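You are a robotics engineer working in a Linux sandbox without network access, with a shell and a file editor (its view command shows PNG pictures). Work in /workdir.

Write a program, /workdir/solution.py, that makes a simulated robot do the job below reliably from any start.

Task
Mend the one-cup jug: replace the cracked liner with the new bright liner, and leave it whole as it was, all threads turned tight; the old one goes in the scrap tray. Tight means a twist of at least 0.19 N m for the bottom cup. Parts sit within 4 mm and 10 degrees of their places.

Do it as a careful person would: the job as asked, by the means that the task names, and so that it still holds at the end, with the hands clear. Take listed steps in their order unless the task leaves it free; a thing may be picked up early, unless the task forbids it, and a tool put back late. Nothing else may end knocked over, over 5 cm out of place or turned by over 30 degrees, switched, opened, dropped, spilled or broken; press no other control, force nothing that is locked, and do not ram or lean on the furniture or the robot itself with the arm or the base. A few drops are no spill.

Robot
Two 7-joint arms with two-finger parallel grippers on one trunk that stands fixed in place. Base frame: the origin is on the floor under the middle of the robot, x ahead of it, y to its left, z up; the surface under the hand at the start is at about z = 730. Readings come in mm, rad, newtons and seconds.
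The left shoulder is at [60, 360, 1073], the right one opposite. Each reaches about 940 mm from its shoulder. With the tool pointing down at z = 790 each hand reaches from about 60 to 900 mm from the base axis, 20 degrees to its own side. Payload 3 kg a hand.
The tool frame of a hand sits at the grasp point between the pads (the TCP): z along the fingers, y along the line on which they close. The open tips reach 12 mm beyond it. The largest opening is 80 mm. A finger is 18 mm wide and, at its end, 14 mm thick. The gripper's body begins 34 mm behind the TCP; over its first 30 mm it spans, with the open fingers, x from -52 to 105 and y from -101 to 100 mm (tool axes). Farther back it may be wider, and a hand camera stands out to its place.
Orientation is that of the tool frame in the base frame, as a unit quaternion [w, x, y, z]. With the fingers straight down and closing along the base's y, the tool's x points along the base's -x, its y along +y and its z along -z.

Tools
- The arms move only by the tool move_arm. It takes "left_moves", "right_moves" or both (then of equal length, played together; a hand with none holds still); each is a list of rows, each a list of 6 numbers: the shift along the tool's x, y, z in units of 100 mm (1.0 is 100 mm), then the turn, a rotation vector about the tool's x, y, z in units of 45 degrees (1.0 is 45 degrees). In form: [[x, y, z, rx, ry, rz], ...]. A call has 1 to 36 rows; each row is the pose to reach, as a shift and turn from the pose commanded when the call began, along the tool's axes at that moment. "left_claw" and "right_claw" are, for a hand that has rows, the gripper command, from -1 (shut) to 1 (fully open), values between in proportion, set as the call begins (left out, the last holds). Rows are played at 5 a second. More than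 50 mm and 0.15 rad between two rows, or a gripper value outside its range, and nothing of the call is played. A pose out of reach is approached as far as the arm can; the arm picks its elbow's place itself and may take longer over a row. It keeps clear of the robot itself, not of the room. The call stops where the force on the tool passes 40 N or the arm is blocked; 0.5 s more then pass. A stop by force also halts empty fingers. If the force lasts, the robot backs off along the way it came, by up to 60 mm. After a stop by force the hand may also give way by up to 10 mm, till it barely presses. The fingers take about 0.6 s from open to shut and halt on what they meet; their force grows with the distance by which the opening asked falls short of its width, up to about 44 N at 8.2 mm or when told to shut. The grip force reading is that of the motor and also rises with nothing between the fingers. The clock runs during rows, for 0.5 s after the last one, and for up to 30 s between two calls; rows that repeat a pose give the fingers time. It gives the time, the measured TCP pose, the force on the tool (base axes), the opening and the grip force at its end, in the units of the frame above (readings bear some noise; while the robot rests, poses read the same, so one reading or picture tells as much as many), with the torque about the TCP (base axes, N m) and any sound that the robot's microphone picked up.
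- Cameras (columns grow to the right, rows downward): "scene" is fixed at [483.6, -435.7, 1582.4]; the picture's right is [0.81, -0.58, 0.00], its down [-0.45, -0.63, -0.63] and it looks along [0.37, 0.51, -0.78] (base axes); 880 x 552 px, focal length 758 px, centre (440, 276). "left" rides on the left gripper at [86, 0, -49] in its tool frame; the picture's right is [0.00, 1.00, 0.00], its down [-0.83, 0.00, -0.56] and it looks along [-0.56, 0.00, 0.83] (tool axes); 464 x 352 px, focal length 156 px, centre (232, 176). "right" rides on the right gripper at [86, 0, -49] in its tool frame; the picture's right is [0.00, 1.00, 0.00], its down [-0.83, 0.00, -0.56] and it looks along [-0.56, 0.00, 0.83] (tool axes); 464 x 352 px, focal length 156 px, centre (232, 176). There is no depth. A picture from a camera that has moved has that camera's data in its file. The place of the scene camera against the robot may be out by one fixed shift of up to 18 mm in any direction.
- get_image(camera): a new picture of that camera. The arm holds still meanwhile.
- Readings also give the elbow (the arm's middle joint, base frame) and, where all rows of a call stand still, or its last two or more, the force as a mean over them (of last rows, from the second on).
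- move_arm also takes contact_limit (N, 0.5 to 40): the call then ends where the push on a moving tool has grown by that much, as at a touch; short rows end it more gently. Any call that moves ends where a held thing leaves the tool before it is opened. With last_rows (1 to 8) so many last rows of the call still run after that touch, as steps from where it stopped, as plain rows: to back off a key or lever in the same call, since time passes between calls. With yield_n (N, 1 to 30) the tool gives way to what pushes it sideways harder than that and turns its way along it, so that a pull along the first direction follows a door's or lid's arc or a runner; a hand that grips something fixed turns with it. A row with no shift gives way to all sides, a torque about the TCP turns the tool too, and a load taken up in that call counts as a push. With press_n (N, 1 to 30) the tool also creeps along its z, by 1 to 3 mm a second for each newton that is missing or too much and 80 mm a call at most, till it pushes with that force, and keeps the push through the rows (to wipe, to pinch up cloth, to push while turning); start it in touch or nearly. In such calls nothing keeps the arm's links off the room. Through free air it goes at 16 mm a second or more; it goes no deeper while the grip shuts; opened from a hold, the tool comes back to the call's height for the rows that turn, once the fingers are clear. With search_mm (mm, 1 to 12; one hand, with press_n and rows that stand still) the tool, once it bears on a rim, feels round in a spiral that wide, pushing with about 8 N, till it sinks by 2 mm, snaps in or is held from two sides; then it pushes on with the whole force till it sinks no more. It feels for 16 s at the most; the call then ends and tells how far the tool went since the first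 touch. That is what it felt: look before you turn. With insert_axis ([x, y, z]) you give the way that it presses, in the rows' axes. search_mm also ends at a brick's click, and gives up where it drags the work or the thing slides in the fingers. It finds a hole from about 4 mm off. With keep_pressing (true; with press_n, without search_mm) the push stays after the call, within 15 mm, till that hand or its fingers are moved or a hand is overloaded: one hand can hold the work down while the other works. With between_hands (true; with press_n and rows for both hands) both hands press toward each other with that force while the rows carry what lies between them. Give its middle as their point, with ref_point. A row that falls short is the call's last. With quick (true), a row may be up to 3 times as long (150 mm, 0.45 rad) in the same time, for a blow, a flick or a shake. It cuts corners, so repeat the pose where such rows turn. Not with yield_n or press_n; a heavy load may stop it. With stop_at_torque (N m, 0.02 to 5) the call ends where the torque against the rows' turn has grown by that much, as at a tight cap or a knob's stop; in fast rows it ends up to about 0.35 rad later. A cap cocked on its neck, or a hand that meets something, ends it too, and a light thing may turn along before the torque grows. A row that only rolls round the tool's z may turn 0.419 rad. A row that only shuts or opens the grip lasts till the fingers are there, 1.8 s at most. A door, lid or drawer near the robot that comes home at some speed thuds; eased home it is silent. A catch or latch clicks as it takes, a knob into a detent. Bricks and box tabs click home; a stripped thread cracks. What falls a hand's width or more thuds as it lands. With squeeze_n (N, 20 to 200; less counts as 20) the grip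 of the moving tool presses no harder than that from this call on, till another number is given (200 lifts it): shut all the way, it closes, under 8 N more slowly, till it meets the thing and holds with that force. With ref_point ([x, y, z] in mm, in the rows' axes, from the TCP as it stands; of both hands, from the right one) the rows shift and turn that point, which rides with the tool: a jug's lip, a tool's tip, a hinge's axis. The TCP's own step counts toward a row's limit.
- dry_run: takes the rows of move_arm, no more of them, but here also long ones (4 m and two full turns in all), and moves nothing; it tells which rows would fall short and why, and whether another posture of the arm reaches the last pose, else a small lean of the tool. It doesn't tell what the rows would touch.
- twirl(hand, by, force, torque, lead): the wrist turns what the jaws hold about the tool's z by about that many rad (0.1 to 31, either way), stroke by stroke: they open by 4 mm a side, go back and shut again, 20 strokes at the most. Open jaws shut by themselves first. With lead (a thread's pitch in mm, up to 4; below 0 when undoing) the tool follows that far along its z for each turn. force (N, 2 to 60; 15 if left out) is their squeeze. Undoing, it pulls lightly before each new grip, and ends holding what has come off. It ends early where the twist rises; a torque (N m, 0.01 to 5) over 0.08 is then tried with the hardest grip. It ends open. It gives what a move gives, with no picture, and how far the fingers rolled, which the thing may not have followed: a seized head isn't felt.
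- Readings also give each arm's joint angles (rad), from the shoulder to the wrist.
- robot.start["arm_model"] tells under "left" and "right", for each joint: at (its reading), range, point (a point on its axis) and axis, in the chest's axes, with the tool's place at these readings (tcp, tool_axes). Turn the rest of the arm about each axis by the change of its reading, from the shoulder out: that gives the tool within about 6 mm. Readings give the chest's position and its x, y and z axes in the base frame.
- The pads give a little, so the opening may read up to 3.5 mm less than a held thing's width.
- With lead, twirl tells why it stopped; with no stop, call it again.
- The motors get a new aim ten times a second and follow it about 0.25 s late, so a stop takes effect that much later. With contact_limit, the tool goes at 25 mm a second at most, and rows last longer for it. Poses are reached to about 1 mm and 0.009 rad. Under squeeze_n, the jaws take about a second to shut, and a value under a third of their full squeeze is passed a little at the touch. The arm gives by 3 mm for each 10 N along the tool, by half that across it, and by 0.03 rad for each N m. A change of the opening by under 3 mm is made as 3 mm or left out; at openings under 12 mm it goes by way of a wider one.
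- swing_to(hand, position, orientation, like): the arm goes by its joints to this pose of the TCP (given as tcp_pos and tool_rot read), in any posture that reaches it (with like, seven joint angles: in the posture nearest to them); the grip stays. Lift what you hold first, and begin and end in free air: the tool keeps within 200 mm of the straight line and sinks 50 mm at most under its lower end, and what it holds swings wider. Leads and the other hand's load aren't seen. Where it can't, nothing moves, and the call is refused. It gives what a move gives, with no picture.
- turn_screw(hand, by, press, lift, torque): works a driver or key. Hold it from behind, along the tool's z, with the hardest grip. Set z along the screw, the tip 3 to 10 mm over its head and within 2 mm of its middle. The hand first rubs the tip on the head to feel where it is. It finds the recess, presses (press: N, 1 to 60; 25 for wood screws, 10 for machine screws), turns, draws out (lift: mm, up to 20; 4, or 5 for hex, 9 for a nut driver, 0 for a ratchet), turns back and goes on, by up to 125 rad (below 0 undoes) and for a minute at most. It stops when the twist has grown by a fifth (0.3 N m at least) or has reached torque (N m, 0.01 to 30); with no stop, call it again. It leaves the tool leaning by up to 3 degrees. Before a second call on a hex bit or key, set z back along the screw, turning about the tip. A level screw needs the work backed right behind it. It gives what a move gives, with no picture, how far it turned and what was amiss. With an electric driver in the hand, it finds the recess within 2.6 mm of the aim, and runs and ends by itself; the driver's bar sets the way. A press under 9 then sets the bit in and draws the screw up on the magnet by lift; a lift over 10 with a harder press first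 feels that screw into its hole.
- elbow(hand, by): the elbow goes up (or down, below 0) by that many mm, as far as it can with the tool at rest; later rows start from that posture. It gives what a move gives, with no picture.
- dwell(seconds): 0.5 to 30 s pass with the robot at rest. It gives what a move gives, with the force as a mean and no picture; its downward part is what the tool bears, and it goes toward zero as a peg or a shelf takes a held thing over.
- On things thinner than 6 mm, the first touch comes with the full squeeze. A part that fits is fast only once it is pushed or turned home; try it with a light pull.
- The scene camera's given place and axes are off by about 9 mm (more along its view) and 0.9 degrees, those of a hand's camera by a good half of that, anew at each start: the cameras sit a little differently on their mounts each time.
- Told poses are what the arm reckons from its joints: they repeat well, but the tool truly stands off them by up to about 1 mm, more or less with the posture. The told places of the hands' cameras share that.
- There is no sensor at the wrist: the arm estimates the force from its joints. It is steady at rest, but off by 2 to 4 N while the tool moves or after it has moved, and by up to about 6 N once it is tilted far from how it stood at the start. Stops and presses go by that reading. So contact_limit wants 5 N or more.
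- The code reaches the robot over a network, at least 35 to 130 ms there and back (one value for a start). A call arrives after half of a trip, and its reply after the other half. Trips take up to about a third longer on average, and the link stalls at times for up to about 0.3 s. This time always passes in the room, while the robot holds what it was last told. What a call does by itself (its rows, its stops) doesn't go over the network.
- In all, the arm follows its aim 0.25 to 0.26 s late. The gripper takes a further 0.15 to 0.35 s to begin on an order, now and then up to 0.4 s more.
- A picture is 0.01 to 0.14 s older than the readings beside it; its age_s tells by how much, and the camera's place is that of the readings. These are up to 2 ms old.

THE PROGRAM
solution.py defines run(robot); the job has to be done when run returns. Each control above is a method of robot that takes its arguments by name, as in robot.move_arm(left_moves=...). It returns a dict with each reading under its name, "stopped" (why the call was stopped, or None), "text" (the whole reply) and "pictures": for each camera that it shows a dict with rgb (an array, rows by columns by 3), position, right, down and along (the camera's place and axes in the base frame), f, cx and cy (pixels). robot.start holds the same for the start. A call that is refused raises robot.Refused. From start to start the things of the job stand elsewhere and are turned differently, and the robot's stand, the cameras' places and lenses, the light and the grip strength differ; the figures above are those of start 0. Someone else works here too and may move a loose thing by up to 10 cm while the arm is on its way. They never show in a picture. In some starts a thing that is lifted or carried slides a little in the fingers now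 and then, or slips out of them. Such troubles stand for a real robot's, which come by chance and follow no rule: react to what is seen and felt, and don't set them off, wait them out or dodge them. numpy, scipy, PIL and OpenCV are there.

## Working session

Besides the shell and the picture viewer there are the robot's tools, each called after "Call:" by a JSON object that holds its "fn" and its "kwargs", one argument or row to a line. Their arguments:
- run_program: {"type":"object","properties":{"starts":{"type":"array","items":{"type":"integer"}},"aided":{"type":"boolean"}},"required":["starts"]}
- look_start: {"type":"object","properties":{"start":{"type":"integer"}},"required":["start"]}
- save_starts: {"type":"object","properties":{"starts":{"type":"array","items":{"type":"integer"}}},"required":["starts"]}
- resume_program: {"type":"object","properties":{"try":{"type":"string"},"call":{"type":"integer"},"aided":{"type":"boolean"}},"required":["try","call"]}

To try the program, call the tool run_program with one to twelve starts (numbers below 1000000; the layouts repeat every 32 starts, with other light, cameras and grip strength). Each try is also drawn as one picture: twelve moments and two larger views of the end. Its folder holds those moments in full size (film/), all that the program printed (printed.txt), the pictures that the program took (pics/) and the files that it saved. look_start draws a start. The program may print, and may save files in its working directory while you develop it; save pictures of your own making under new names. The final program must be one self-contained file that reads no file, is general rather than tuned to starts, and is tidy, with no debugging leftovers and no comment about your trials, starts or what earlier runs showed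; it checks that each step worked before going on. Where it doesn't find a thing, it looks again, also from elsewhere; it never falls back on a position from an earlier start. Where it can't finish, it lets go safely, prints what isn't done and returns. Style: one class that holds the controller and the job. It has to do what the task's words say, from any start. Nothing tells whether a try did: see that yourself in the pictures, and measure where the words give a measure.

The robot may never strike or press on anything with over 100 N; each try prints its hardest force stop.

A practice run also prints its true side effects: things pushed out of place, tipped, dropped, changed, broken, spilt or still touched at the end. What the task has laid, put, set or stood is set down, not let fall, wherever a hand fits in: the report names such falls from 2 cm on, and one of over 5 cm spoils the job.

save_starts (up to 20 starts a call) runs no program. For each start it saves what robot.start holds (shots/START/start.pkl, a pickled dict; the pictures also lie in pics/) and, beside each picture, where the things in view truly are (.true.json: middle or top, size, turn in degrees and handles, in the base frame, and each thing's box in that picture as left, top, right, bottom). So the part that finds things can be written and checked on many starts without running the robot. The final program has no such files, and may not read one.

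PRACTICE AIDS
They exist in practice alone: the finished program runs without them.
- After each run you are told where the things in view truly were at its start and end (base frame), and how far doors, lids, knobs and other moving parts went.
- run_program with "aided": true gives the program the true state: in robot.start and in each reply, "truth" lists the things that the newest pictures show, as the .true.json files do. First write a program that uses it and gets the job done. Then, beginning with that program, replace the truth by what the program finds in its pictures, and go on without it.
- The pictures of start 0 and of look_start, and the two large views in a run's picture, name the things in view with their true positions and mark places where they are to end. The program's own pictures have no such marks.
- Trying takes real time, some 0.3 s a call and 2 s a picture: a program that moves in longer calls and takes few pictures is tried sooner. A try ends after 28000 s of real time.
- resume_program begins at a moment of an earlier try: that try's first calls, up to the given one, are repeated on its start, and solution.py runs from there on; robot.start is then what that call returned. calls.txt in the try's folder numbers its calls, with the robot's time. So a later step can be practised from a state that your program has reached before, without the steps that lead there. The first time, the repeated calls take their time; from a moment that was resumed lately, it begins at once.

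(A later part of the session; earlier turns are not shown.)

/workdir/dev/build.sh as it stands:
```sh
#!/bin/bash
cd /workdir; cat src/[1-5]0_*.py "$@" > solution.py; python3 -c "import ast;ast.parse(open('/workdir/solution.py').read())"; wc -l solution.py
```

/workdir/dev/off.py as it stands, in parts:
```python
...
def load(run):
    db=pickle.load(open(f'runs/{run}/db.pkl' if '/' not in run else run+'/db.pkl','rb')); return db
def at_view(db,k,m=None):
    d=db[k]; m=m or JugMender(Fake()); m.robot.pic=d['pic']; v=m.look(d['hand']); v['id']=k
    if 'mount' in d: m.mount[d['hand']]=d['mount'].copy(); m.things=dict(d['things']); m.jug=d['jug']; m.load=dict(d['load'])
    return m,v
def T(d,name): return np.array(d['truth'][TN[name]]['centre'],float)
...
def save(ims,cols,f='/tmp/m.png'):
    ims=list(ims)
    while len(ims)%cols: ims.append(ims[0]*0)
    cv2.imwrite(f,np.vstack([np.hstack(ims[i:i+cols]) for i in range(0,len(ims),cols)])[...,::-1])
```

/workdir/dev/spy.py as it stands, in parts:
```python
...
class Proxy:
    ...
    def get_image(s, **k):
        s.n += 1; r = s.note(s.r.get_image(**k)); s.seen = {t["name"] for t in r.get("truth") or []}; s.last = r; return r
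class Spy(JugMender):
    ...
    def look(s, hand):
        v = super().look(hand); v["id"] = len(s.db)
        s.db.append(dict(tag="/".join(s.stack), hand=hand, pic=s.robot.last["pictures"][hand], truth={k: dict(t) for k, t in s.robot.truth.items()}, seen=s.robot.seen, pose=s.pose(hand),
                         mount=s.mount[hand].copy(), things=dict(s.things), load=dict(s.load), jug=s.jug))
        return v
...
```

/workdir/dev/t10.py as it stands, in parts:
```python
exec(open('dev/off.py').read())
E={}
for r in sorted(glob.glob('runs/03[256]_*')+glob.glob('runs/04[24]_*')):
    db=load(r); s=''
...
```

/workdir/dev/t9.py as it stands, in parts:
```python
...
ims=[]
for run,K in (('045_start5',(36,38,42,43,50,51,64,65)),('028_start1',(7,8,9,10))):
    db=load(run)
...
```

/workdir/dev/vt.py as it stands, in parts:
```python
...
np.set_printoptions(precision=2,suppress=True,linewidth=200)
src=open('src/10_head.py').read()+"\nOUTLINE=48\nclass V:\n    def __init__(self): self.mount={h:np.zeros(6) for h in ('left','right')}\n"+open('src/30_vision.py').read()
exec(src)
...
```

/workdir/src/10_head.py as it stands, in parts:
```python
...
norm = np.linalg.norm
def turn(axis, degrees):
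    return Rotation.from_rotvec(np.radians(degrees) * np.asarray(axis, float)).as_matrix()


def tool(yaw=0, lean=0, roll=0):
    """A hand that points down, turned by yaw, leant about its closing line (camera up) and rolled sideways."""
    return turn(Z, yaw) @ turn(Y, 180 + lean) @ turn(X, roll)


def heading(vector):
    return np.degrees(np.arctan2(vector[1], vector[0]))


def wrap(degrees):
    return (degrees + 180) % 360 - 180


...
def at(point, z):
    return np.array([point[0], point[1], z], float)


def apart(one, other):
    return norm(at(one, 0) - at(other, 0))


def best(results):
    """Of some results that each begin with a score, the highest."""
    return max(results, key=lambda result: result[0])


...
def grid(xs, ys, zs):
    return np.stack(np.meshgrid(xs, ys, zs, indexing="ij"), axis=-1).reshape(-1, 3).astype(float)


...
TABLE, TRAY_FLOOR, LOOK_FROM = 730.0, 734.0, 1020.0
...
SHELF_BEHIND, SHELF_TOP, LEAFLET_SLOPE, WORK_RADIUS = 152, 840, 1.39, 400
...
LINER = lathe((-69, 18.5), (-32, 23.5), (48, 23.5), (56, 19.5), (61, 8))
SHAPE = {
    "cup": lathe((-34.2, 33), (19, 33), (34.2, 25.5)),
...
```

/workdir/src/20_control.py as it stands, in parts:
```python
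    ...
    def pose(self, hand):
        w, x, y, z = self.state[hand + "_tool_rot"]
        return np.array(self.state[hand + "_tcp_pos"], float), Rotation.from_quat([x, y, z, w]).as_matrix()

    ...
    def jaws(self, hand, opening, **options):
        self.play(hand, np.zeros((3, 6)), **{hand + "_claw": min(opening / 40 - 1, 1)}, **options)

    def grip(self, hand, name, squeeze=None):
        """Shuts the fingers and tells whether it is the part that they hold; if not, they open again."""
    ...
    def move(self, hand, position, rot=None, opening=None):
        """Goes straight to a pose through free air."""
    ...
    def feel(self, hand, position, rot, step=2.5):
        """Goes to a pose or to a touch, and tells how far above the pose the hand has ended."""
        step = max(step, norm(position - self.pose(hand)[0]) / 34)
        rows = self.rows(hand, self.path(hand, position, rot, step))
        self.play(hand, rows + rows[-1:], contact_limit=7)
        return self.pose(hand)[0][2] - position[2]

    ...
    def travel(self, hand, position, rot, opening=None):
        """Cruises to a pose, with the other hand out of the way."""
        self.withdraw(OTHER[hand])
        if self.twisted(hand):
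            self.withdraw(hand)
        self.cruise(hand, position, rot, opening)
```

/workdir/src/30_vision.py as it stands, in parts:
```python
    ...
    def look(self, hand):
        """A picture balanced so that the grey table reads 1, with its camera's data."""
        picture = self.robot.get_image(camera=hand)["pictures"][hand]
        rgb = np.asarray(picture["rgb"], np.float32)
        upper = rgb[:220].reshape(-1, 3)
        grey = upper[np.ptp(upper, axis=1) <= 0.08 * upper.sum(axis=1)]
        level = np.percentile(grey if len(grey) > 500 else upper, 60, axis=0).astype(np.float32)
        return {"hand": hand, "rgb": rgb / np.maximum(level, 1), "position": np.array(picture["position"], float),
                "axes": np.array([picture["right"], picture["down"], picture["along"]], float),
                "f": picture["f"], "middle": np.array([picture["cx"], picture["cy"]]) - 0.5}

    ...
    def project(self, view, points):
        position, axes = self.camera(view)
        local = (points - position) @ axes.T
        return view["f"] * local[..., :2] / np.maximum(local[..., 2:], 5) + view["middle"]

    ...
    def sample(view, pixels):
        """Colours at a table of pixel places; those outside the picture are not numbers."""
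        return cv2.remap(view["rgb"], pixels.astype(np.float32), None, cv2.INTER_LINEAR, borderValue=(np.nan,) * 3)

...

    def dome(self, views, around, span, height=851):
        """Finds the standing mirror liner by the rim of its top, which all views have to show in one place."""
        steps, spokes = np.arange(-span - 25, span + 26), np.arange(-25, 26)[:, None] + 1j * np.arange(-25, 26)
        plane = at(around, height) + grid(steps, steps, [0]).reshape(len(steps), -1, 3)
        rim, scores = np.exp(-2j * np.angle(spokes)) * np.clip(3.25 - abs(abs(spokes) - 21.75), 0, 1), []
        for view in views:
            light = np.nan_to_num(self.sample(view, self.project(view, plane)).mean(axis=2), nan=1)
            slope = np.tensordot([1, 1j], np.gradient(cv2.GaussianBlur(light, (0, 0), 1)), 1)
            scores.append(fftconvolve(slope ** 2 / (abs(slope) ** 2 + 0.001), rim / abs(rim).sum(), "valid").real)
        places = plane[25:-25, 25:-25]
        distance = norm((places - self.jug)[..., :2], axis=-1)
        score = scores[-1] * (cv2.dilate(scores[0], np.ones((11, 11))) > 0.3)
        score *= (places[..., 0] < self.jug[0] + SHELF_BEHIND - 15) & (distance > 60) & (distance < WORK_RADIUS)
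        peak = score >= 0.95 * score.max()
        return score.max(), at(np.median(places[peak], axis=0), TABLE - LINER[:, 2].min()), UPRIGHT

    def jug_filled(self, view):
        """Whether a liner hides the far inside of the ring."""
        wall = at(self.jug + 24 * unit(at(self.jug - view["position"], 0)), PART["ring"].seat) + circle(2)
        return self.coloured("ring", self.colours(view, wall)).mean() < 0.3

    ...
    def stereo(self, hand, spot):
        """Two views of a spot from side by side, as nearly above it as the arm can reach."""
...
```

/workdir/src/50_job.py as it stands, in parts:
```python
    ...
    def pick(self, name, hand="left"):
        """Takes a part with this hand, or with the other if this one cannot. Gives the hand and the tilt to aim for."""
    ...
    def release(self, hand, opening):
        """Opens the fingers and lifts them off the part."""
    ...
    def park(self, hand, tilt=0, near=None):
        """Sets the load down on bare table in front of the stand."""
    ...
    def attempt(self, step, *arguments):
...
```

```bash
cd /workdir; cat > dev/c4.py <<'EOF'
def mend(s):
    s.attempt(s.find_jug); s.attempt(s.find_tray); s.attempt(s.find_liner)
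    rng = np.random.default_rng(int(abs(s.robot.start["left_tcp_pos"][0] * 10)))
    def true():
        s.robot.get_image(camera="left"); t = s.robot.truth["bright liner"]; return np.array(t["centre"], float), t["yaw"]
    s.pick("new liner"); s.park("left", 0, s.jug + [-170, 120, 0])
    c = s.things["new liner"][0]
    s.travel("left", at(c, 900), tool(0, -30), 67); s.move("left", at(c, 835) - 8 * tool(0, -30)[:, 2]); s.grip("left", "new liner")
    p, r = s.pose("left"); s.load["left"] = "new liner", (s.things.pop("new liner")[0] - p) @ r, r.T
    s.move("left", p + 40 * Z); s.move("left", at(p, 880), tool(0, 58))
    p, r = s.pose("left"); s.move("left", at(p, 766)); s.feel("left", at(p, 750), r); s.release("left", 70)
    head = heading(s.things["new liner"][1][:, 2])
    for k in range(7):
        s.move("left", at(s.pose("left")[0], 930), tool())
        c, yaw = true(); head = head + wrap(2 * (yaw + 90 - head)) / 2
        s.things["new liner"] = c, turn(Z, head) @ turn(Y, 90)
        s.stack.append("lying"); s.stereo("left", c + np.r_[rng.uniform(-90, 90, 2), 0]); s.stereo("left", c + np.r_[rng.uniform(-8, 8, 2), 0]); s.stack.pop()
        c, yaw = true(); head = head + wrap(2 * (yaw + 90 - head)) / 2
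        g = min((wrap(head), wrap(head + 180)), key=lambda a: abs(a + 30))
        s.travel("left", at(c, 830), tool(g), 75); s.stack.append("near"); s.look("left"); s.stack.pop()
        s.move("left", at(c, 760)); s.grip("left", "new liner")
        for _ in range(100):
            spot = s.jug + [rng.uniform(-230, -60), rng.uniform(-60, 260), 760]; g2 = rng.uniform(-150, 50)
            if apart(spot, s.jug) > 165 and apart(spot, s.things["tray"][0]) > 220: break
        s.move("left", at(c, 930)); s.move("left", at(spot, 930), tool(g2)); s.move("left", spot + 0.5 * Z); s.jaws("left", 75); head += g2 - g
Spy.mend = mend
EOF
dev/build.sh dev/spy.py dev/c4.py
```

```text
1098 solution.py
```

Call:
{"fn": "run_program", "kwargs": {
  "starts": [1,5,10,13,18,29],
  "aided": true
}}

```text
start 1: the program ran to its end; ended at 256 s after 204 calls; force stops 0; side effects: none; picture: runs/046_start1/film.png
truly, at the start (base frame, mm): one-cup jug middle [708.0, 10.0, 802.0], turned -90.0 degrees; bright liner middle [672.0, 218.0, 799.0], turned -151.0 degrees; bottom cup middle [708.0, 30.0, 885.0], turned -90.0 degrees; scrap top [738.0, -228.0, 734.0], turned -108.0 degrees; scrap tray middle [738.0, -228.0, 747.0], turned -108.0 degrees
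truly, at the end (base frame, mm): one-cup jug middle [708.0, 10.0, 802.0], turned -90.0 degrees; bright liner middle [572.0, 142.0, 753.0], turned 34.0 degrees; bottom cup middle [708.0, 30.0, 885.0], turned -90.0 degrees; scrap top [738.0, -228.0, 734.0], turned -108.0 degrees; pump bellows middle [658.0, 475.0, 744.0], turned -90.0 degrees; pump spring middle [733.0, 470.0, 743.0], turned -90.0 degrees; press cap middle [813.0, 450.0, 737.0], turned -90.0 degrees; scrap tray middle [738.0, -228.0, 747.0], turned -108.0 degrees; leaflet middle [966.0, -21.0, 973.0], turned -88.0 degrees
rel yaw 0.0

start 5: the program ran to its end; ended at 265 s after 212 calls; force stops 0; side effects: none; picture: runs/046_start5/film.png
truly, at the start (base frame, mm): one-cup jug middle [708.0, 10.0, 802.0], turned -90.0 degrees; bright liner middle [728.0, 177.0, 799.0], turned -113.0 degrees; bottom cup middle [708.0, 30.0, 885.0], turned -90.0 degrees; scrap top [793.0, -203.0, 734.0], turned -84.0 degrees; scrap tray middle [793.0, -203.0, 747.0], turned -84.0 degrees
truly, at the end (base frame, mm): one-cup jug middle [708.0, 10.0, 802.0], turned -90.0 degrees; bright liner middle [595.0, 195.0, 753.0], turned 47.0 degrees; bottom cup middle [708.0, 30.0, 885.0], turned -90.0 degrees; scrap top [793.0, -203.0, 734.0], turned -84.0 degrees; pump bellows middle [658.0, 475.0, 744.0], turned -90.0 degrees; pump spring middle [733.0, 470.0, 743.0], turned -90.0 degrees; press cap middle [813.0, 450.0, 737.0], turned -90.0 degrees; pump collar middle [823.0, 540.0, 741.0], turned -90.0 degrees; scrap tray middle [793.0, -203.0, 747.0], turned -84.0 degrees
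rel yaw 0.0

start 10: the program ran to its end; ended at 262 s after 207 calls; force stops 0; side effects: none; picture: runs/046_start10/film.png
truly, at the start (base frame, mm): one-cup jug middle [708.0, 110.0, 802.0], turned -90.0 degrees; bright liner middle [725.0, 274.0, 799.0], turned -92.0 degrees; bottom cup middle [708.0, 130.0, 885.0], turned -90.0 degrees; scrap top [664.0, -108.0, 734.0], turned -108.0 degrees; scrap tray middle [664.0, -108.0, 747.0], turned -108.0 degrees; pump bellows middle [658.0, 575.0, 744.0], turned -90.0 degrees
truly, at the end (base frame, mm): one-cup jug middle [708.0, 110.0, 802.0], turned -90.0 degrees; bright liner middle [516.0, 279.0, 753.0], turned -102.0 degrees; bottom cup middle [708.0, 130.0, 885.0], turned -90.0 degrees; scrap top [664.0, -108.0, 734.0], turned -108.0 degrees; pump bellows middle [658.0, 575.0, 744.0], turned -90.0 degrees; pump spring middle [733.0, 570.0, 743.0], turned -90.0 degrees; press cap middle [813.0, 550.0, 737.0], turned -90.0 degrees; scrap tray middle [664.0, -108.0, 747.0], turned -108.0 degrees
swing left
rel yaw 0.0

start 13: the program ran to its end; ended at 82 s after 54 calls; force stops 0; side effects: rw liner is still touched; picture: runs/046_start13/film.png
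truly, at the start (base frame, mm): one-cup jug middle [808.0, 110.0, 802.0], turned -90.0 degrees; bright liner middle [769.0, 236.0, 799.0], turned 156.0 degrees; bottom cup middle [808.0, 130.0, 885.0], turned -90.0 degrees; scrap top [742.0, -104.0, 734.0], turned -59.0 degrees; scrap tray middle [742.0, -104.0, 747.0], turned -59.0 degrees
truly, at the end (base frame, mm): one-cup jug middle [808.0, 110.0, 802.0], turned -90.0 degrees; bright liner middle [596.0, 250.0, 798.0], turned -110.0 degrees; bottom cup middle [808.0, 130.0, 885.0], turned -90.0 degrees; scrap top [742.0, -104.0, 734.0], turned -59.0 degrees; pump bellows middle [758.0, 575.0, 744.0], turned -90.0 degrees; scrap tray middle [742.0, -104.0, 747.0], turned -59.0 degrees; pump spring middle [833.0, 570.0, 743.0], turned -90.0 degrees; press cap middle [913.0, 550.0, 737.0], turned -90.0 degrees
Traceback (most recent call last):
  File "solution.py", line 1067, in run
    try: s.mend()
         ~~~~~~^^
  File "solution.py", line 1083, in mend
    p, r = s.pose("left"); s.move("left", at(p, 766)); s.feel("left", at(p, 750), r); s.release("left", 70)
                           ~~~~~~^^^^^^^^^^^^^^^^^^^^
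  File "solution.py", line 202, in move
    raise Setback(f"the {hand} hand fell short")
InterruptedError: the left hand fell short

rel yaw 0.0

start 18: the program ran to its end; ended at 234 s after 182 calls; force stops 1, the hardest at 40 N; side effects: none; picture: runs/046_start18/film.png
truly, at the start (base frame, mm): one-cup jug middle [758.0, 10.0, 802.0], turned -90.0 degrees; bright liner middle [683.0, 279.0, 799.0], turned 158.0 degrees; bottom cup middle [758.0, 30.0, 885.0], turned -90.0 degrees; scrap top [736.0, -201.0, 734.0], turned -64.0 degrees; scrap tray middle [736.0, -201.0, 747.0], turned -64.0 degrees
truly, at the end (base frame, mm): one-cup jug middle [758.0, 10.0, 802.0], turned -90.0 degrees; bright liner middle [650.0, 139.0, 754.0], turned 130.0 degrees; bottom cup middle [758.0, 30.0, 885.0], turned -90.0 degrees; scrap top [736.0, -201.0, 734.0], turned -64.0 degrees; scrap tray middle [736.0, -201.0, 747.0], turned -64.0 degrees; pump spring middle [783.0, 470.0, 743.0], turned -90.0 degrees; press cap middle [863.0, 450.0, 737.0], turned -90.0 degrees; leaflet middle [1017.0, -25.0, 973.0], turned -88.0 degrees
Traceback (most recent call last):
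  File "solution.py", line 1067, in run
    try: s.mend()
         ~~~~~~^^
  File "solution.py", line 1093, in mend
    s.move("left", at(c, 760)); s.grip("left", "new liner")
    ~~~~~~^^^^^^^^^^^^^^^^^^^^
  File "solution.py", line 200, in move
    raise Setback(f"the {hand} hand was stopped on its way")
InterruptedError: the left hand was stopped on its way

rel yaw 0.0

start 29: the program ran to its end; ended at 254 s after 208 calls; force stops 0; side effects: none; picture: runs/046_start29/film.png
truly, at the start (base frame, mm): one-cup jug middle [758.0, 59.0, 802.0], turned -90.0 degrees; bright liner middle [842.0, 221.0, 799.0], turned 61.0 degrees; bottom cup middle [758.0, 80.0, 885.0], turned -90.0 degrees; scrap top [735.0, -148.0, 734.0], turned -94.0 degrees
truly, at the end (base frame, mm): one-cup jug middle [758.0, 59.0, 802.0], turned -90.0 degrees; bright liner middle [580.0, 27.0, 753.0], turned 114.0 degrees; bottom cup middle [758.0, 80.0, 885.0], turned -90.0 degrees; scrap top [735.0, -148.0, 734.0], turned -94.0 degrees; scrap tray middle [735.0, -148.0, 747.0], turned -94.0 degrees
rel yaw 0.0
```

```bash
cd /workdir; cat > dev/t11.py <<'EOF'
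exec(open('dev/off.py').read())
S=[]
for r in sorted(glob.glob('runs/046_*')):
    db=load(r)
    for k,d in enumerate(db):
        if d['tag'] in('lying','near'):
            m,v=at_view(db,k); t=d['truth']['bright liner']; h=heading(m.things['new liner'][1][:,2]); h=h+wrap(2*(t['yaw']+90-h))/2
            S.append((r[5:],k,d['tag'],m,v,np.array(t['centre'],float),h))
if __name__=='__main__' and len(sys.argv)>1:
    ims=[];G=[];L=[]
    for r,k,tag,m,v,c,h in S:
        P=at(c,753.5)+grid(range(-50,51),range(-100,101),[0]).reshape(101,201,3)[...,[1,0,2]]@turn(Z,h).T
        rgb=np.nan_to_num(m.sample(v,m.project(v,P)),nan=1); light=rgb.mean(2)
        sl=np.tensordot([1,1j],np.gradient(cv2.GaussianBlur(light,(0,0),1)),1); g=sl**2/(abs(sl)**2+0.001)
        if tag=='lying': G.append(g); L.append(light)
        if k%5==1 and r[-2:]!='18' : ims.append((rgb*100).clip(0,255).astype(np.uint8))
    g=np.mean(G,0); f=lambda a:np.repeat(a.clip(0,255).astype(np.uint8)[...,None],3,2)
    ims=ims[:26]+[f(128+g.real*160),f(128+g.imag*300),f(np.mean(L,0)*140),f(np.mean(np.abs(G),0)*255)]
    save([cv2.resize(i,None,fx=1.5,fy=1.5) for i in ims],5)
EOF
python3 dev/t11.py 1
```

```text
(no output)
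```

View /tmp/m.png

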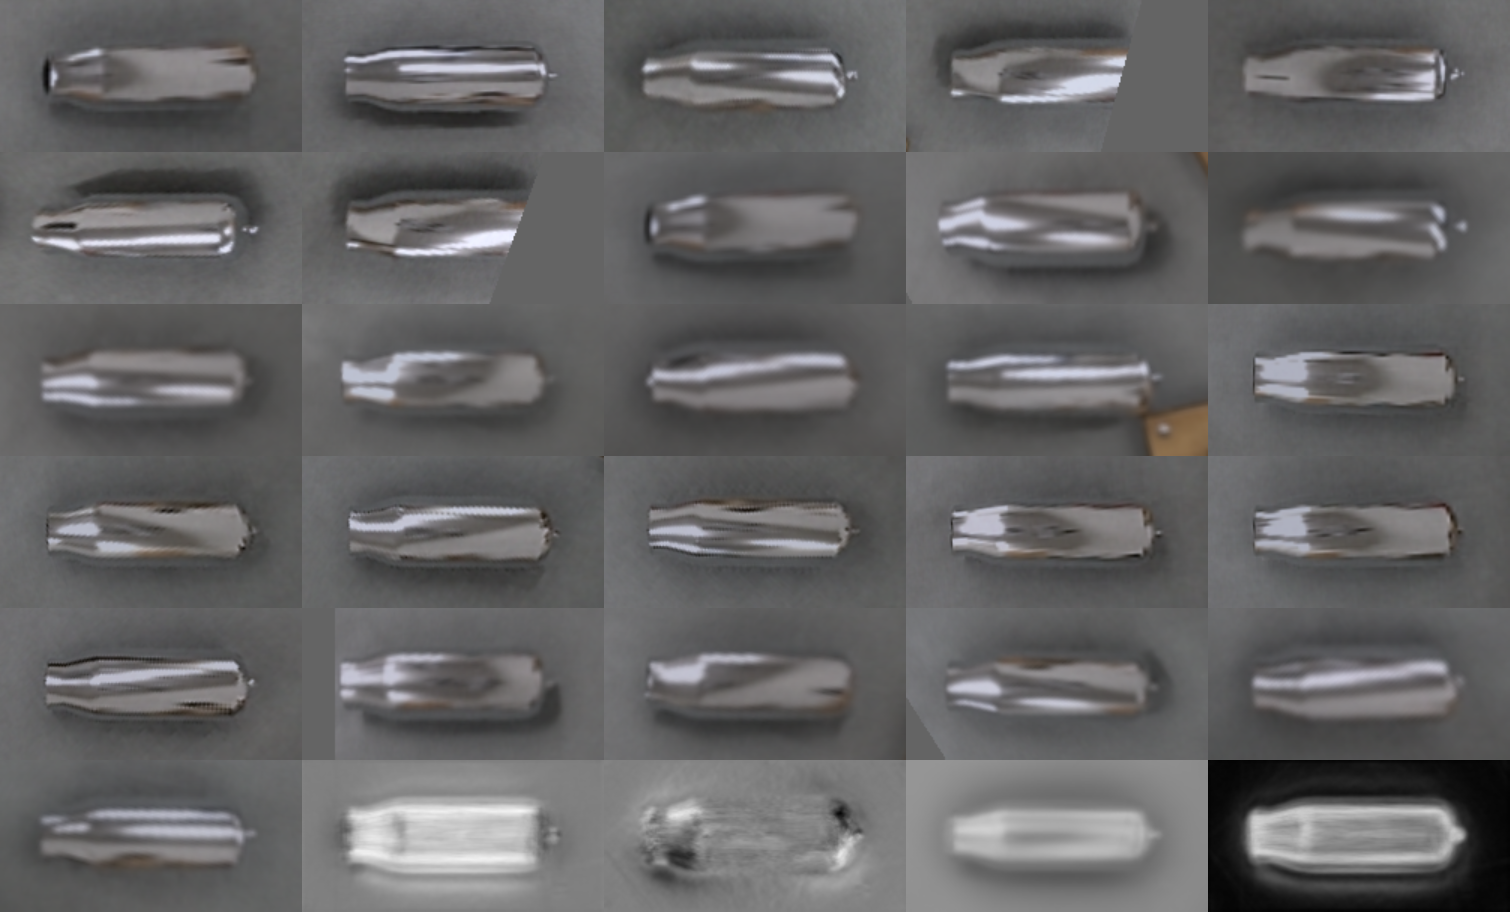

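```bash
cd /workdir; cat > dev/t12.py <<'EOF'
src=open('dev/t11.py').read(); exec(src[:src.index('if __name__')])
def grain(light,eps=0.001):
    sl=np.tensordot([1,1j],np.gradient(cv2.GaussianBlur(light,(0,0),1)),1); return sl**2/(abs(sl)**2+eps)
def slope(light,eps=0.001):
    sl=np.tensordot([1,1j],np.gradient(cv2.GaussianBlur(light,(0,0),1)),1); return sl/np.sqrt(abs(sl)**2+eps)
def templates(prof,step,fn,res):
    n=int(80/res); sp=(np.arange(-n,n+1)[:,None]+1j*np.arange(-n,n+1))*res; out=[]
    for yaw in range(0,360,step):
        w=sp*np.exp(-1j*np.radians(yaw)); a,r=np.array(prof).T
        mask=np.clip(np.minimum(np.interp(w.real,a,r)-abs(w.imag),np.minimum(w.real-a[0],a[-1]-w.real))/BAND+.5,0,1)
        t=fn(mask,0.002); out.append((yaw,np.conj(t[::-1,::-1])/abs(t).sum()))
    return out
def find(m,views,around,span,TT,fn,res,height,eps):
    n=TT[0][1].shape[0]//2; steps=np.arange(-int(span/res)-n,int(span/res)+n+1)*res
    plane=at(around,height)+grid(steps,steps,[0]).reshape(len(steps),-1,3)
    g=np.mean([fn(np.nan_to_num(m.sample(v,m.project(v,plane)).min(axis=2),nan=1),eps) for v in views],0)
    R=[]
    for yaw,t in TT:
        sc=fftconvolve(g,t,'valid').real; k=np.unravel_index(sc.argmax(),sc.shape); R.append((sc[k],plane[n:-n,n:-n][k],yaw))
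    return R
prof=[(-70,13),(-58,13),(-35,19.5),(52,19.5),(61,10)]
res=2
for fn,BAND,height,eps in ((grain,4,757,0.002),(slope,4,757,0.002),(slope,8,757,0.002),(slope,8,757,0.008),(slope,8,753,0.002),(slope,8,762,0.002)):
    TT=templates(prof,10,fn,res); out=[]; t0=time.time()
    for i,(r,k,tag,m,v,c,h) in enumerate(S):
        if tag=='lying' and S[i+1][2]=='near':
            R=find(m,[S[i-1][4],v],c,30,TT,fn,res,height,eps); q,p,y=best(R); alt=max(x[0] for x in R if abs(wrap(x[2]-h))>90); good=max(x[0] for x in R if abs(wrap(x[2]-h))<90)
            e=(p-c)@turn(Z,h); out.append((q,good-alt,e[0],e[1],wrap(2*(y-h))/2))
    o=np.array(out); print(fn.__name__,BAND,height,eps,len(o),'wrong',(o[:,1]<0).sum(),'min',o.min(0),'mean',o.mean(0),'max',o.max(0),round(time.time()-t0))
EOF
python3 dev/t12.py
```

```text
grain 4 757 0.002 34 wrong 5 min [  0.39  -0.03 -13.92 -15.79 -10.  ] mean [ 0.46  0.03 -2.26  1.15 -0.  ] max [ 0.52  0.07  3.28 14.27  8.  ] 1
slope 4 757 0.002 34 wrong 4 min [  0.37  -0.03 -10.14  -2.76  -7.  ] mean [ 0.48  0.03 -1.82 -0.13  0.29] max [0.61 0.1  3.28 4.35 5.  ] 1
slope 8 757 0.002 34 wrong 5 min [  0.32  -0.02 -12.73  -2.76  -7.  ] mean [ 0.43  0.03 -2.19 -0.17 -0.  ] max [0.55 0.09 2.82 4.35 5.  ] 1
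slope 8 757 0.008 34 wrong 5 min [  0.28  -0.02 -12.73  -2.76  -7.  ] mean [ 0.35  0.02 -1.95 -0.24 -0.  ] max [0.45 0.07 2.82 4.35 5.  ] 1
slope 8 753 0.002 34 wrong 4 min [  0.33  -0.03 -14.14  -2.59  -7.  ] mean [ 0.44  0.03 -1.51 -0.24 -0.  ] max [0.56 0.09 3.28 2.82 5.  ] 1
slope 8 762 0.002 34 wrong 4 min [  0.31  -0.04 -12.73  -4.52  -7.  ] mean [ 0.41  0.03 -2.28 -0.19 -0.  ] max [0.54 0.09 2.82 5.64 5.  ] 1
```

```bash
cd /workdir; cat > dev/t13.py <<'EOF'
src=open('dev/t12.py').read(); exec(src[:src.index('prof=[')])
def ident(light,eps=0):
    return np.clip((light-cv2.GaussianBlur(light,(0,0),12/res))/eps,-1,1)
def ev(prof,fn,band,height,eps,step=10,use='2',show=False,tfn=None):
    global BAND; BAND=band
    TT=templates(prof,step,tfn or fn,res); out=[]
    for i,(r,k,tag,m,v,c,h) in enumerate(S):
        if tag=='lying' and S[i+1][2]=='near':
            V={'2':[S[i-1][4],v],'3':[S[i-1][4],v,S[i+1][4]],'far':[S[i-3][4],S[i-2][4]],'n':[S[i+1][4]]}[use]
            R=find(m,V,c,30,TT,fn,res,height,eps); q,p,y=best(R); alt=max(x[0] for x in R if abs(wrap(x[2]-h))>90); good=max(x[0] for x in R if abs(wrap(x[2]-h))<90)
            e=(p-c)@turn(Z,h); out.append((q,good-alt,e[0],e[1],wrap(2*(y-h))/2))
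            if show and good<alt: print('   ',r,k,round(h),np.array(out[-1]))
    o=np.array(out); return f"wrong {(o[:,1]<0).sum()} z {o[:,1].mean()/o[:,1].std():.2f} q {o[:,0].min():.2f}..{o[:,0].mean():.2f} along {o[:,2].min():.0f}..{o[:,2].max():.0f} across {abs(o[:,3]).max():.0f} yaw {abs(o[:,4]).max():.0f}"
res=2
P1=[(-70,13),(-58,13),(-35,19.5),(52,19.5),(61,10)]
P2=[(-69,12),(-58,12),(-35,18),(56,18),(61,10)]
P3=[(-69,12),(-56,12),(-36,18.5),(55,18.5),(61,8),(61.1,2),(69,2)]
P4=[(-69,14),(-56,14),(-36,20.5),(55,20.5),(61,10)]
for P in (P1,P2,P3,P4):
    print(P)
    for fn,tfn,band,eps in ((slope,slope,3,0.002),(ident,lambda m,e:m-cv2.GaussianBlur(m,(0,0),3),3,0.15)):
        print('  ',fn.__name__,' | '.join(ev(P,fn,band,755,eps,5,u,tfn=tfn) for u in ('2','3')))
ev(P2,slope,3,755,0.002,5,show=True)
EOF
python3 dev/t13.py
```

```text
[(-70, 13), (-58, 13), (-35, 19.5), (52, 19.5), (61, 10)]
   slope wrong 4 z 1.18 q 0.39..0.52 along -10..3 across 4 yaw 5 | wrong 5 z 1.01 q 0.43..0.51 along -8..3 across 4 yaw 5
   ident wrong 1 z 1.86 q 0.35..0.46 along -9..3 across 4 yaw 5 | wrong 1 z 1.77 q 0.39..0.46 along -8..4 across 3 yaw 5
[(-69, 12), (-58, 12), (-35, 18), (56, 18), (61, 10)]
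   slope wrong 5 z 1.06 q 0.46..0.55 along -10..2 across 4 yaw 5 | wrong 8 z 0.78 q 0.46..0.53 along -8..3 across 3 yaw 5
   ident wrong 2 z 1.62 q 0.42..0.53 along -9..1 across 3 yaw 5 | wrong 1 z 1.45 q 0.46..0.52 along -9..2 across 3 yaw 3
[(-69, 12), (-56, 12), (-36, 18.5), (55, 18.5), (61, 8), (61.1, 2), (69, 2)]
   slope wrong 3 z 1.39 q 0.44..0.54 along -10..2 across 4 yaw 5 | wrong 3 z 1.29 q 0.44..0.52 along -10..3 across 3 yaw 5
   ident wrong 1 z 1.99 q 0.39..0.51 along -9..1 across 3 yaw 3 | wrong 1 z 1.80 q 0.44..0.50 along -9..2 across 3 yaw 3
[(-69, 14), (-56, 14), (-36, 20.5), (55, 20.5), (61, 10)]
   slope wrong 3 z 1.43 q 0.31..0.47 along -10..2 across 4 yaw 5 | wrong 3 z 1.45 q 0.36..0.47 along -10..3 across 4 yaw 5
   ident wrong 1 z 1.94 q 0.31..0.40 along -10..3 across 4 yaw 6 | wrong 0 z 2.03 q 0.33..0.40 along -6..2 across 3 yaw 5
    046_start1 24 -88 [ 0.5  -0.05 -9.99  0.35  3.  ]
    046_start10 24 29 [ 0.5  -0.01 -8.94  0.38  1.  ]
    046_start10 49 -79 [ 0.63 -0.01 -8.23 -0.44 -1.  ]
    046_start18 41 -98 [ 0.59 -0.05 -9.9  -1.39  3.  ]
    046_start29 21 -1 [ 0.5  -0.01 -5.96 -2.1   1.  ]
```

```bash
cd /workdir; python3 - <<'EOF'
def sub(f, a, b, n=1):
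    s = open(f).read(); assert s.count(a) >= 1, (f, a); open(f, 'w').write(s.replace(a, b, n))
V='src/30_vision.py'
s=open(V).read(); i=s.index('    def dome('); j=s.index('    def jug_filled')
s=s[:i]+'''    def flatten(self, views, centre, span, step):
        """A level square of points, whether each is within the work place, and the views laid onto it."""
        steps = np.arange(-span, span + 1, step)
        plane = centre + grid(steps, steps, [0]).reshape(len(steps), -1, 3)
        distance = norm((plane - self.jug)[..., :2], axis=-1)
        allowed = (plane[..., 0] < self.jug[0] + SHELF_BEHIND - 15) & (distance > 60) & (distance < WORK_RADIUS)
        return plane, allowed, [np.nan_to_num(self.sample(view, self.project(view, plane)), nan=1) for view in views]

    def dome(self, views, around, span, height=851):
        """Finds the standing mirror liner by the rim of its top, which all views have to show in one place."""
        plane, allowed, pictures = self.flatten(views, at(around, height), span + 25, 1)
        spokes, scores = np.add.outer(np.arange(-25, 26), 1j * np.arange(-25, 26)), []
        rim = np.exp(-2j * np.angle(spokes)) * np.clip(3.25 - abs(abs(spokes) - 21.75), 0, 1)
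        for rgb in pictures:
            slope = np.tensordot([1, 1j], np.gradient(cv2.GaussianBlur(rgb.mean(axis=2), (0, 0), 1)), 1)
            scores.append(fftconvolve(slope ** 2 / (abs(slope) ** 2 + 0.001), rim / abs(rim).sum(), "same").real)
        bright = cv2.blur(np.float32(pictures[-1].min(axis=2) > 0.6), (31, 31)) > 0.4
        score = scores[-1] * (cv2.dilate(scores[0], np.ones((11, 11))) > 0.3) * allowed * bright
        peak = plane[score >= 0.95 * score.max()]
        return score.max(), at(np.median(peak, axis=0), TABLE - LINER[:, 2].min()), UPRIGHT

    def gleam(self, views, around):
        """Finds the mirror liner on its side, as a bright shape on the table with a narrow neck."""
        plane, allowed, pictures = self.flatten(views, at(around, TABLE + 23.5), 300, 2)
        lights = [rgb.min(axis=2).clip(0.7, None) for rgb in pictures]
        contrast = np.mean([np.clip((light - cv2.GaussianBlur(light, (0, 0), 6)) / 0.15, -1, 1) for light in lights], 0)
        spokes, results = np.add.outer(np.arange(-80, 81, 2), 1j * np.arange(-80, 81, 2)), []
        for yaw in range(0, 360, 5):
            local = -spokes * np.exp(-1j * np.radians(yaw))
            shape = np.clip((np.interp(local.real, *GLEAM.T, left=-9, right=-9) - abs(local.imag)) / 3 + 0.5, 0, 1)
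            shape -= cv2.GaussianBlur(shape, (0, 0), 3)
            score = fftconvolve(contrast, shape / abs(shape).sum(), "same") * allowed
            results.append((score.max(), plane.reshape(-1, 3)[score.argmax()], turn(Z, yaw) @ turn(Y, 90)))
        return best(results)

'''+s[j:]
open(V,'w').write(s)
sub('src/10_head.py','SHAPE = {','GLEAM = np.array([(-69, 13), (-56, 13), (-36, 19.5), (55, 19.5), (61, 8), (62, 2), (69, 2)])  # its bright middle\nSHAPE = {')
EOF
cat > dev/t14.py <<'EOF'
src=open('dev/t11.py').read(); exec(src[:src.index('if __name__')])
o=[];t0=time.time()
for i,(r,k,tag,m,v,c,h) in enumerate(S):
    if tag=='lying' and S[i+1][2]=='near':
        row=[]
        for V in ([S[i-3][4],S[i-2][4]],[S[i-1][4],v],[S[i-1][4],v,S[i+1][4]]):
            q,p,R=m.gleam(V,V[-1]['position']); row+=[q,apart(p,c),abs(wrap(heading(R[:,2])-h))]
        row+=[m.dome([S[i-1][4],v],v['position'],260)[0]]; o.append(row)
o=np.array(o); print(o.min(0),o.mean(0),o.max(0),(o[:,2::3]>20).sum(0),(o[:,1:9:3]>15).sum(0),time.time()-t0,sep='\n')
db=load('045_start5'); s=''
for k in range(37,68,2):
    m,v=at_view(db,k); V=[at_view(db,k-1)[1],v]; q,p,R=m.gleam(V,v['position']); s+=f" | {q:.2f} {apart(p,T(db[k],'new liner')):.0f} {heading(R[:,2]):.0f} d{m.dome(V,v['position'],260)[0]:.2f}"
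print(s)
o=[];oc=[]
for r in sorted(glob.glob('runs/036_*')+glob.glob('runs/04[24]_*')):
    db=load(r)
    for k,d in enumerate(db):
        if d['tag'].endswith('locate new liner') and db[k-1]['tag']==d['tag'] and apart(d['pose'][0],db[k-1]['pose'][0])<85 and db[k+1]['tag']!=d['tag']:
            m,v=at_view(db,k); V=[at_view(db,k-1)[1],v]; q,p,R=m.dome(V,v['position'],260); o.append((q,apart(p,T(d,'new liner')),m.gleam(V,v['position'])[0] if k>25 else 0))
        if d['tag'].endswith('pick new liner/confirm left new liner'):
            m,v=at_view(db,k); q,p,R=m.dome([v],m.things['new liner'][0],14,855); oc.append((q,apart(p,T(d,'new liner'))))
o=np.array(o); oc=np.array(oc); print(len(o),o.min(0),o.max(0),np.sort(o[:,2])[-8:],len(oc),oc.min(0),oc.max(0))
EOF
python3 dev/t14.py
```

```text
[0.3  0.5  0.   0.35 0.5  0.   0.38 0.81 0.   0.  ]
[ 0.43  4.12 11.97  0.45  2.45  0.91  0.43  2.29  6.15  0.19]
[  0.59  20.95 180.     0.56   4.02   3.     0.56   7.92 179.     0.36]
[2 0 1]
[1 0 0]
17.12636971473694
 | 0.42 4 40 d0.13 | 0.45 4 40 d0.13 | 0.37 9 45 d0.10 | 0.39 3 45 d0.00 | 0.35 14 45 d0.10 | 0.38 4 45 d0.16 | 0.50 8 45 d0.23 | 0.55 5 40 d0.23 | 0.18 409 -80 d0.00 | 0.11 317 90 d-0.00 | 0.33 437 90 d-0.00 | 0.29 420 90 d-0.00 | 0.49 9 45 d0.04 | 0.31 341 90 d-0.00 | 0.55 8 40 d0.09 | 0.47 1 45 d0.33
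75 [0.43 0.2  0.  ] [0.67 3.36 0.29] [0.22 0.23 0.24 0.24 0.24 0.25 0.27 0.29] 35 [-0.    0.14] [0.66 2.28]
```

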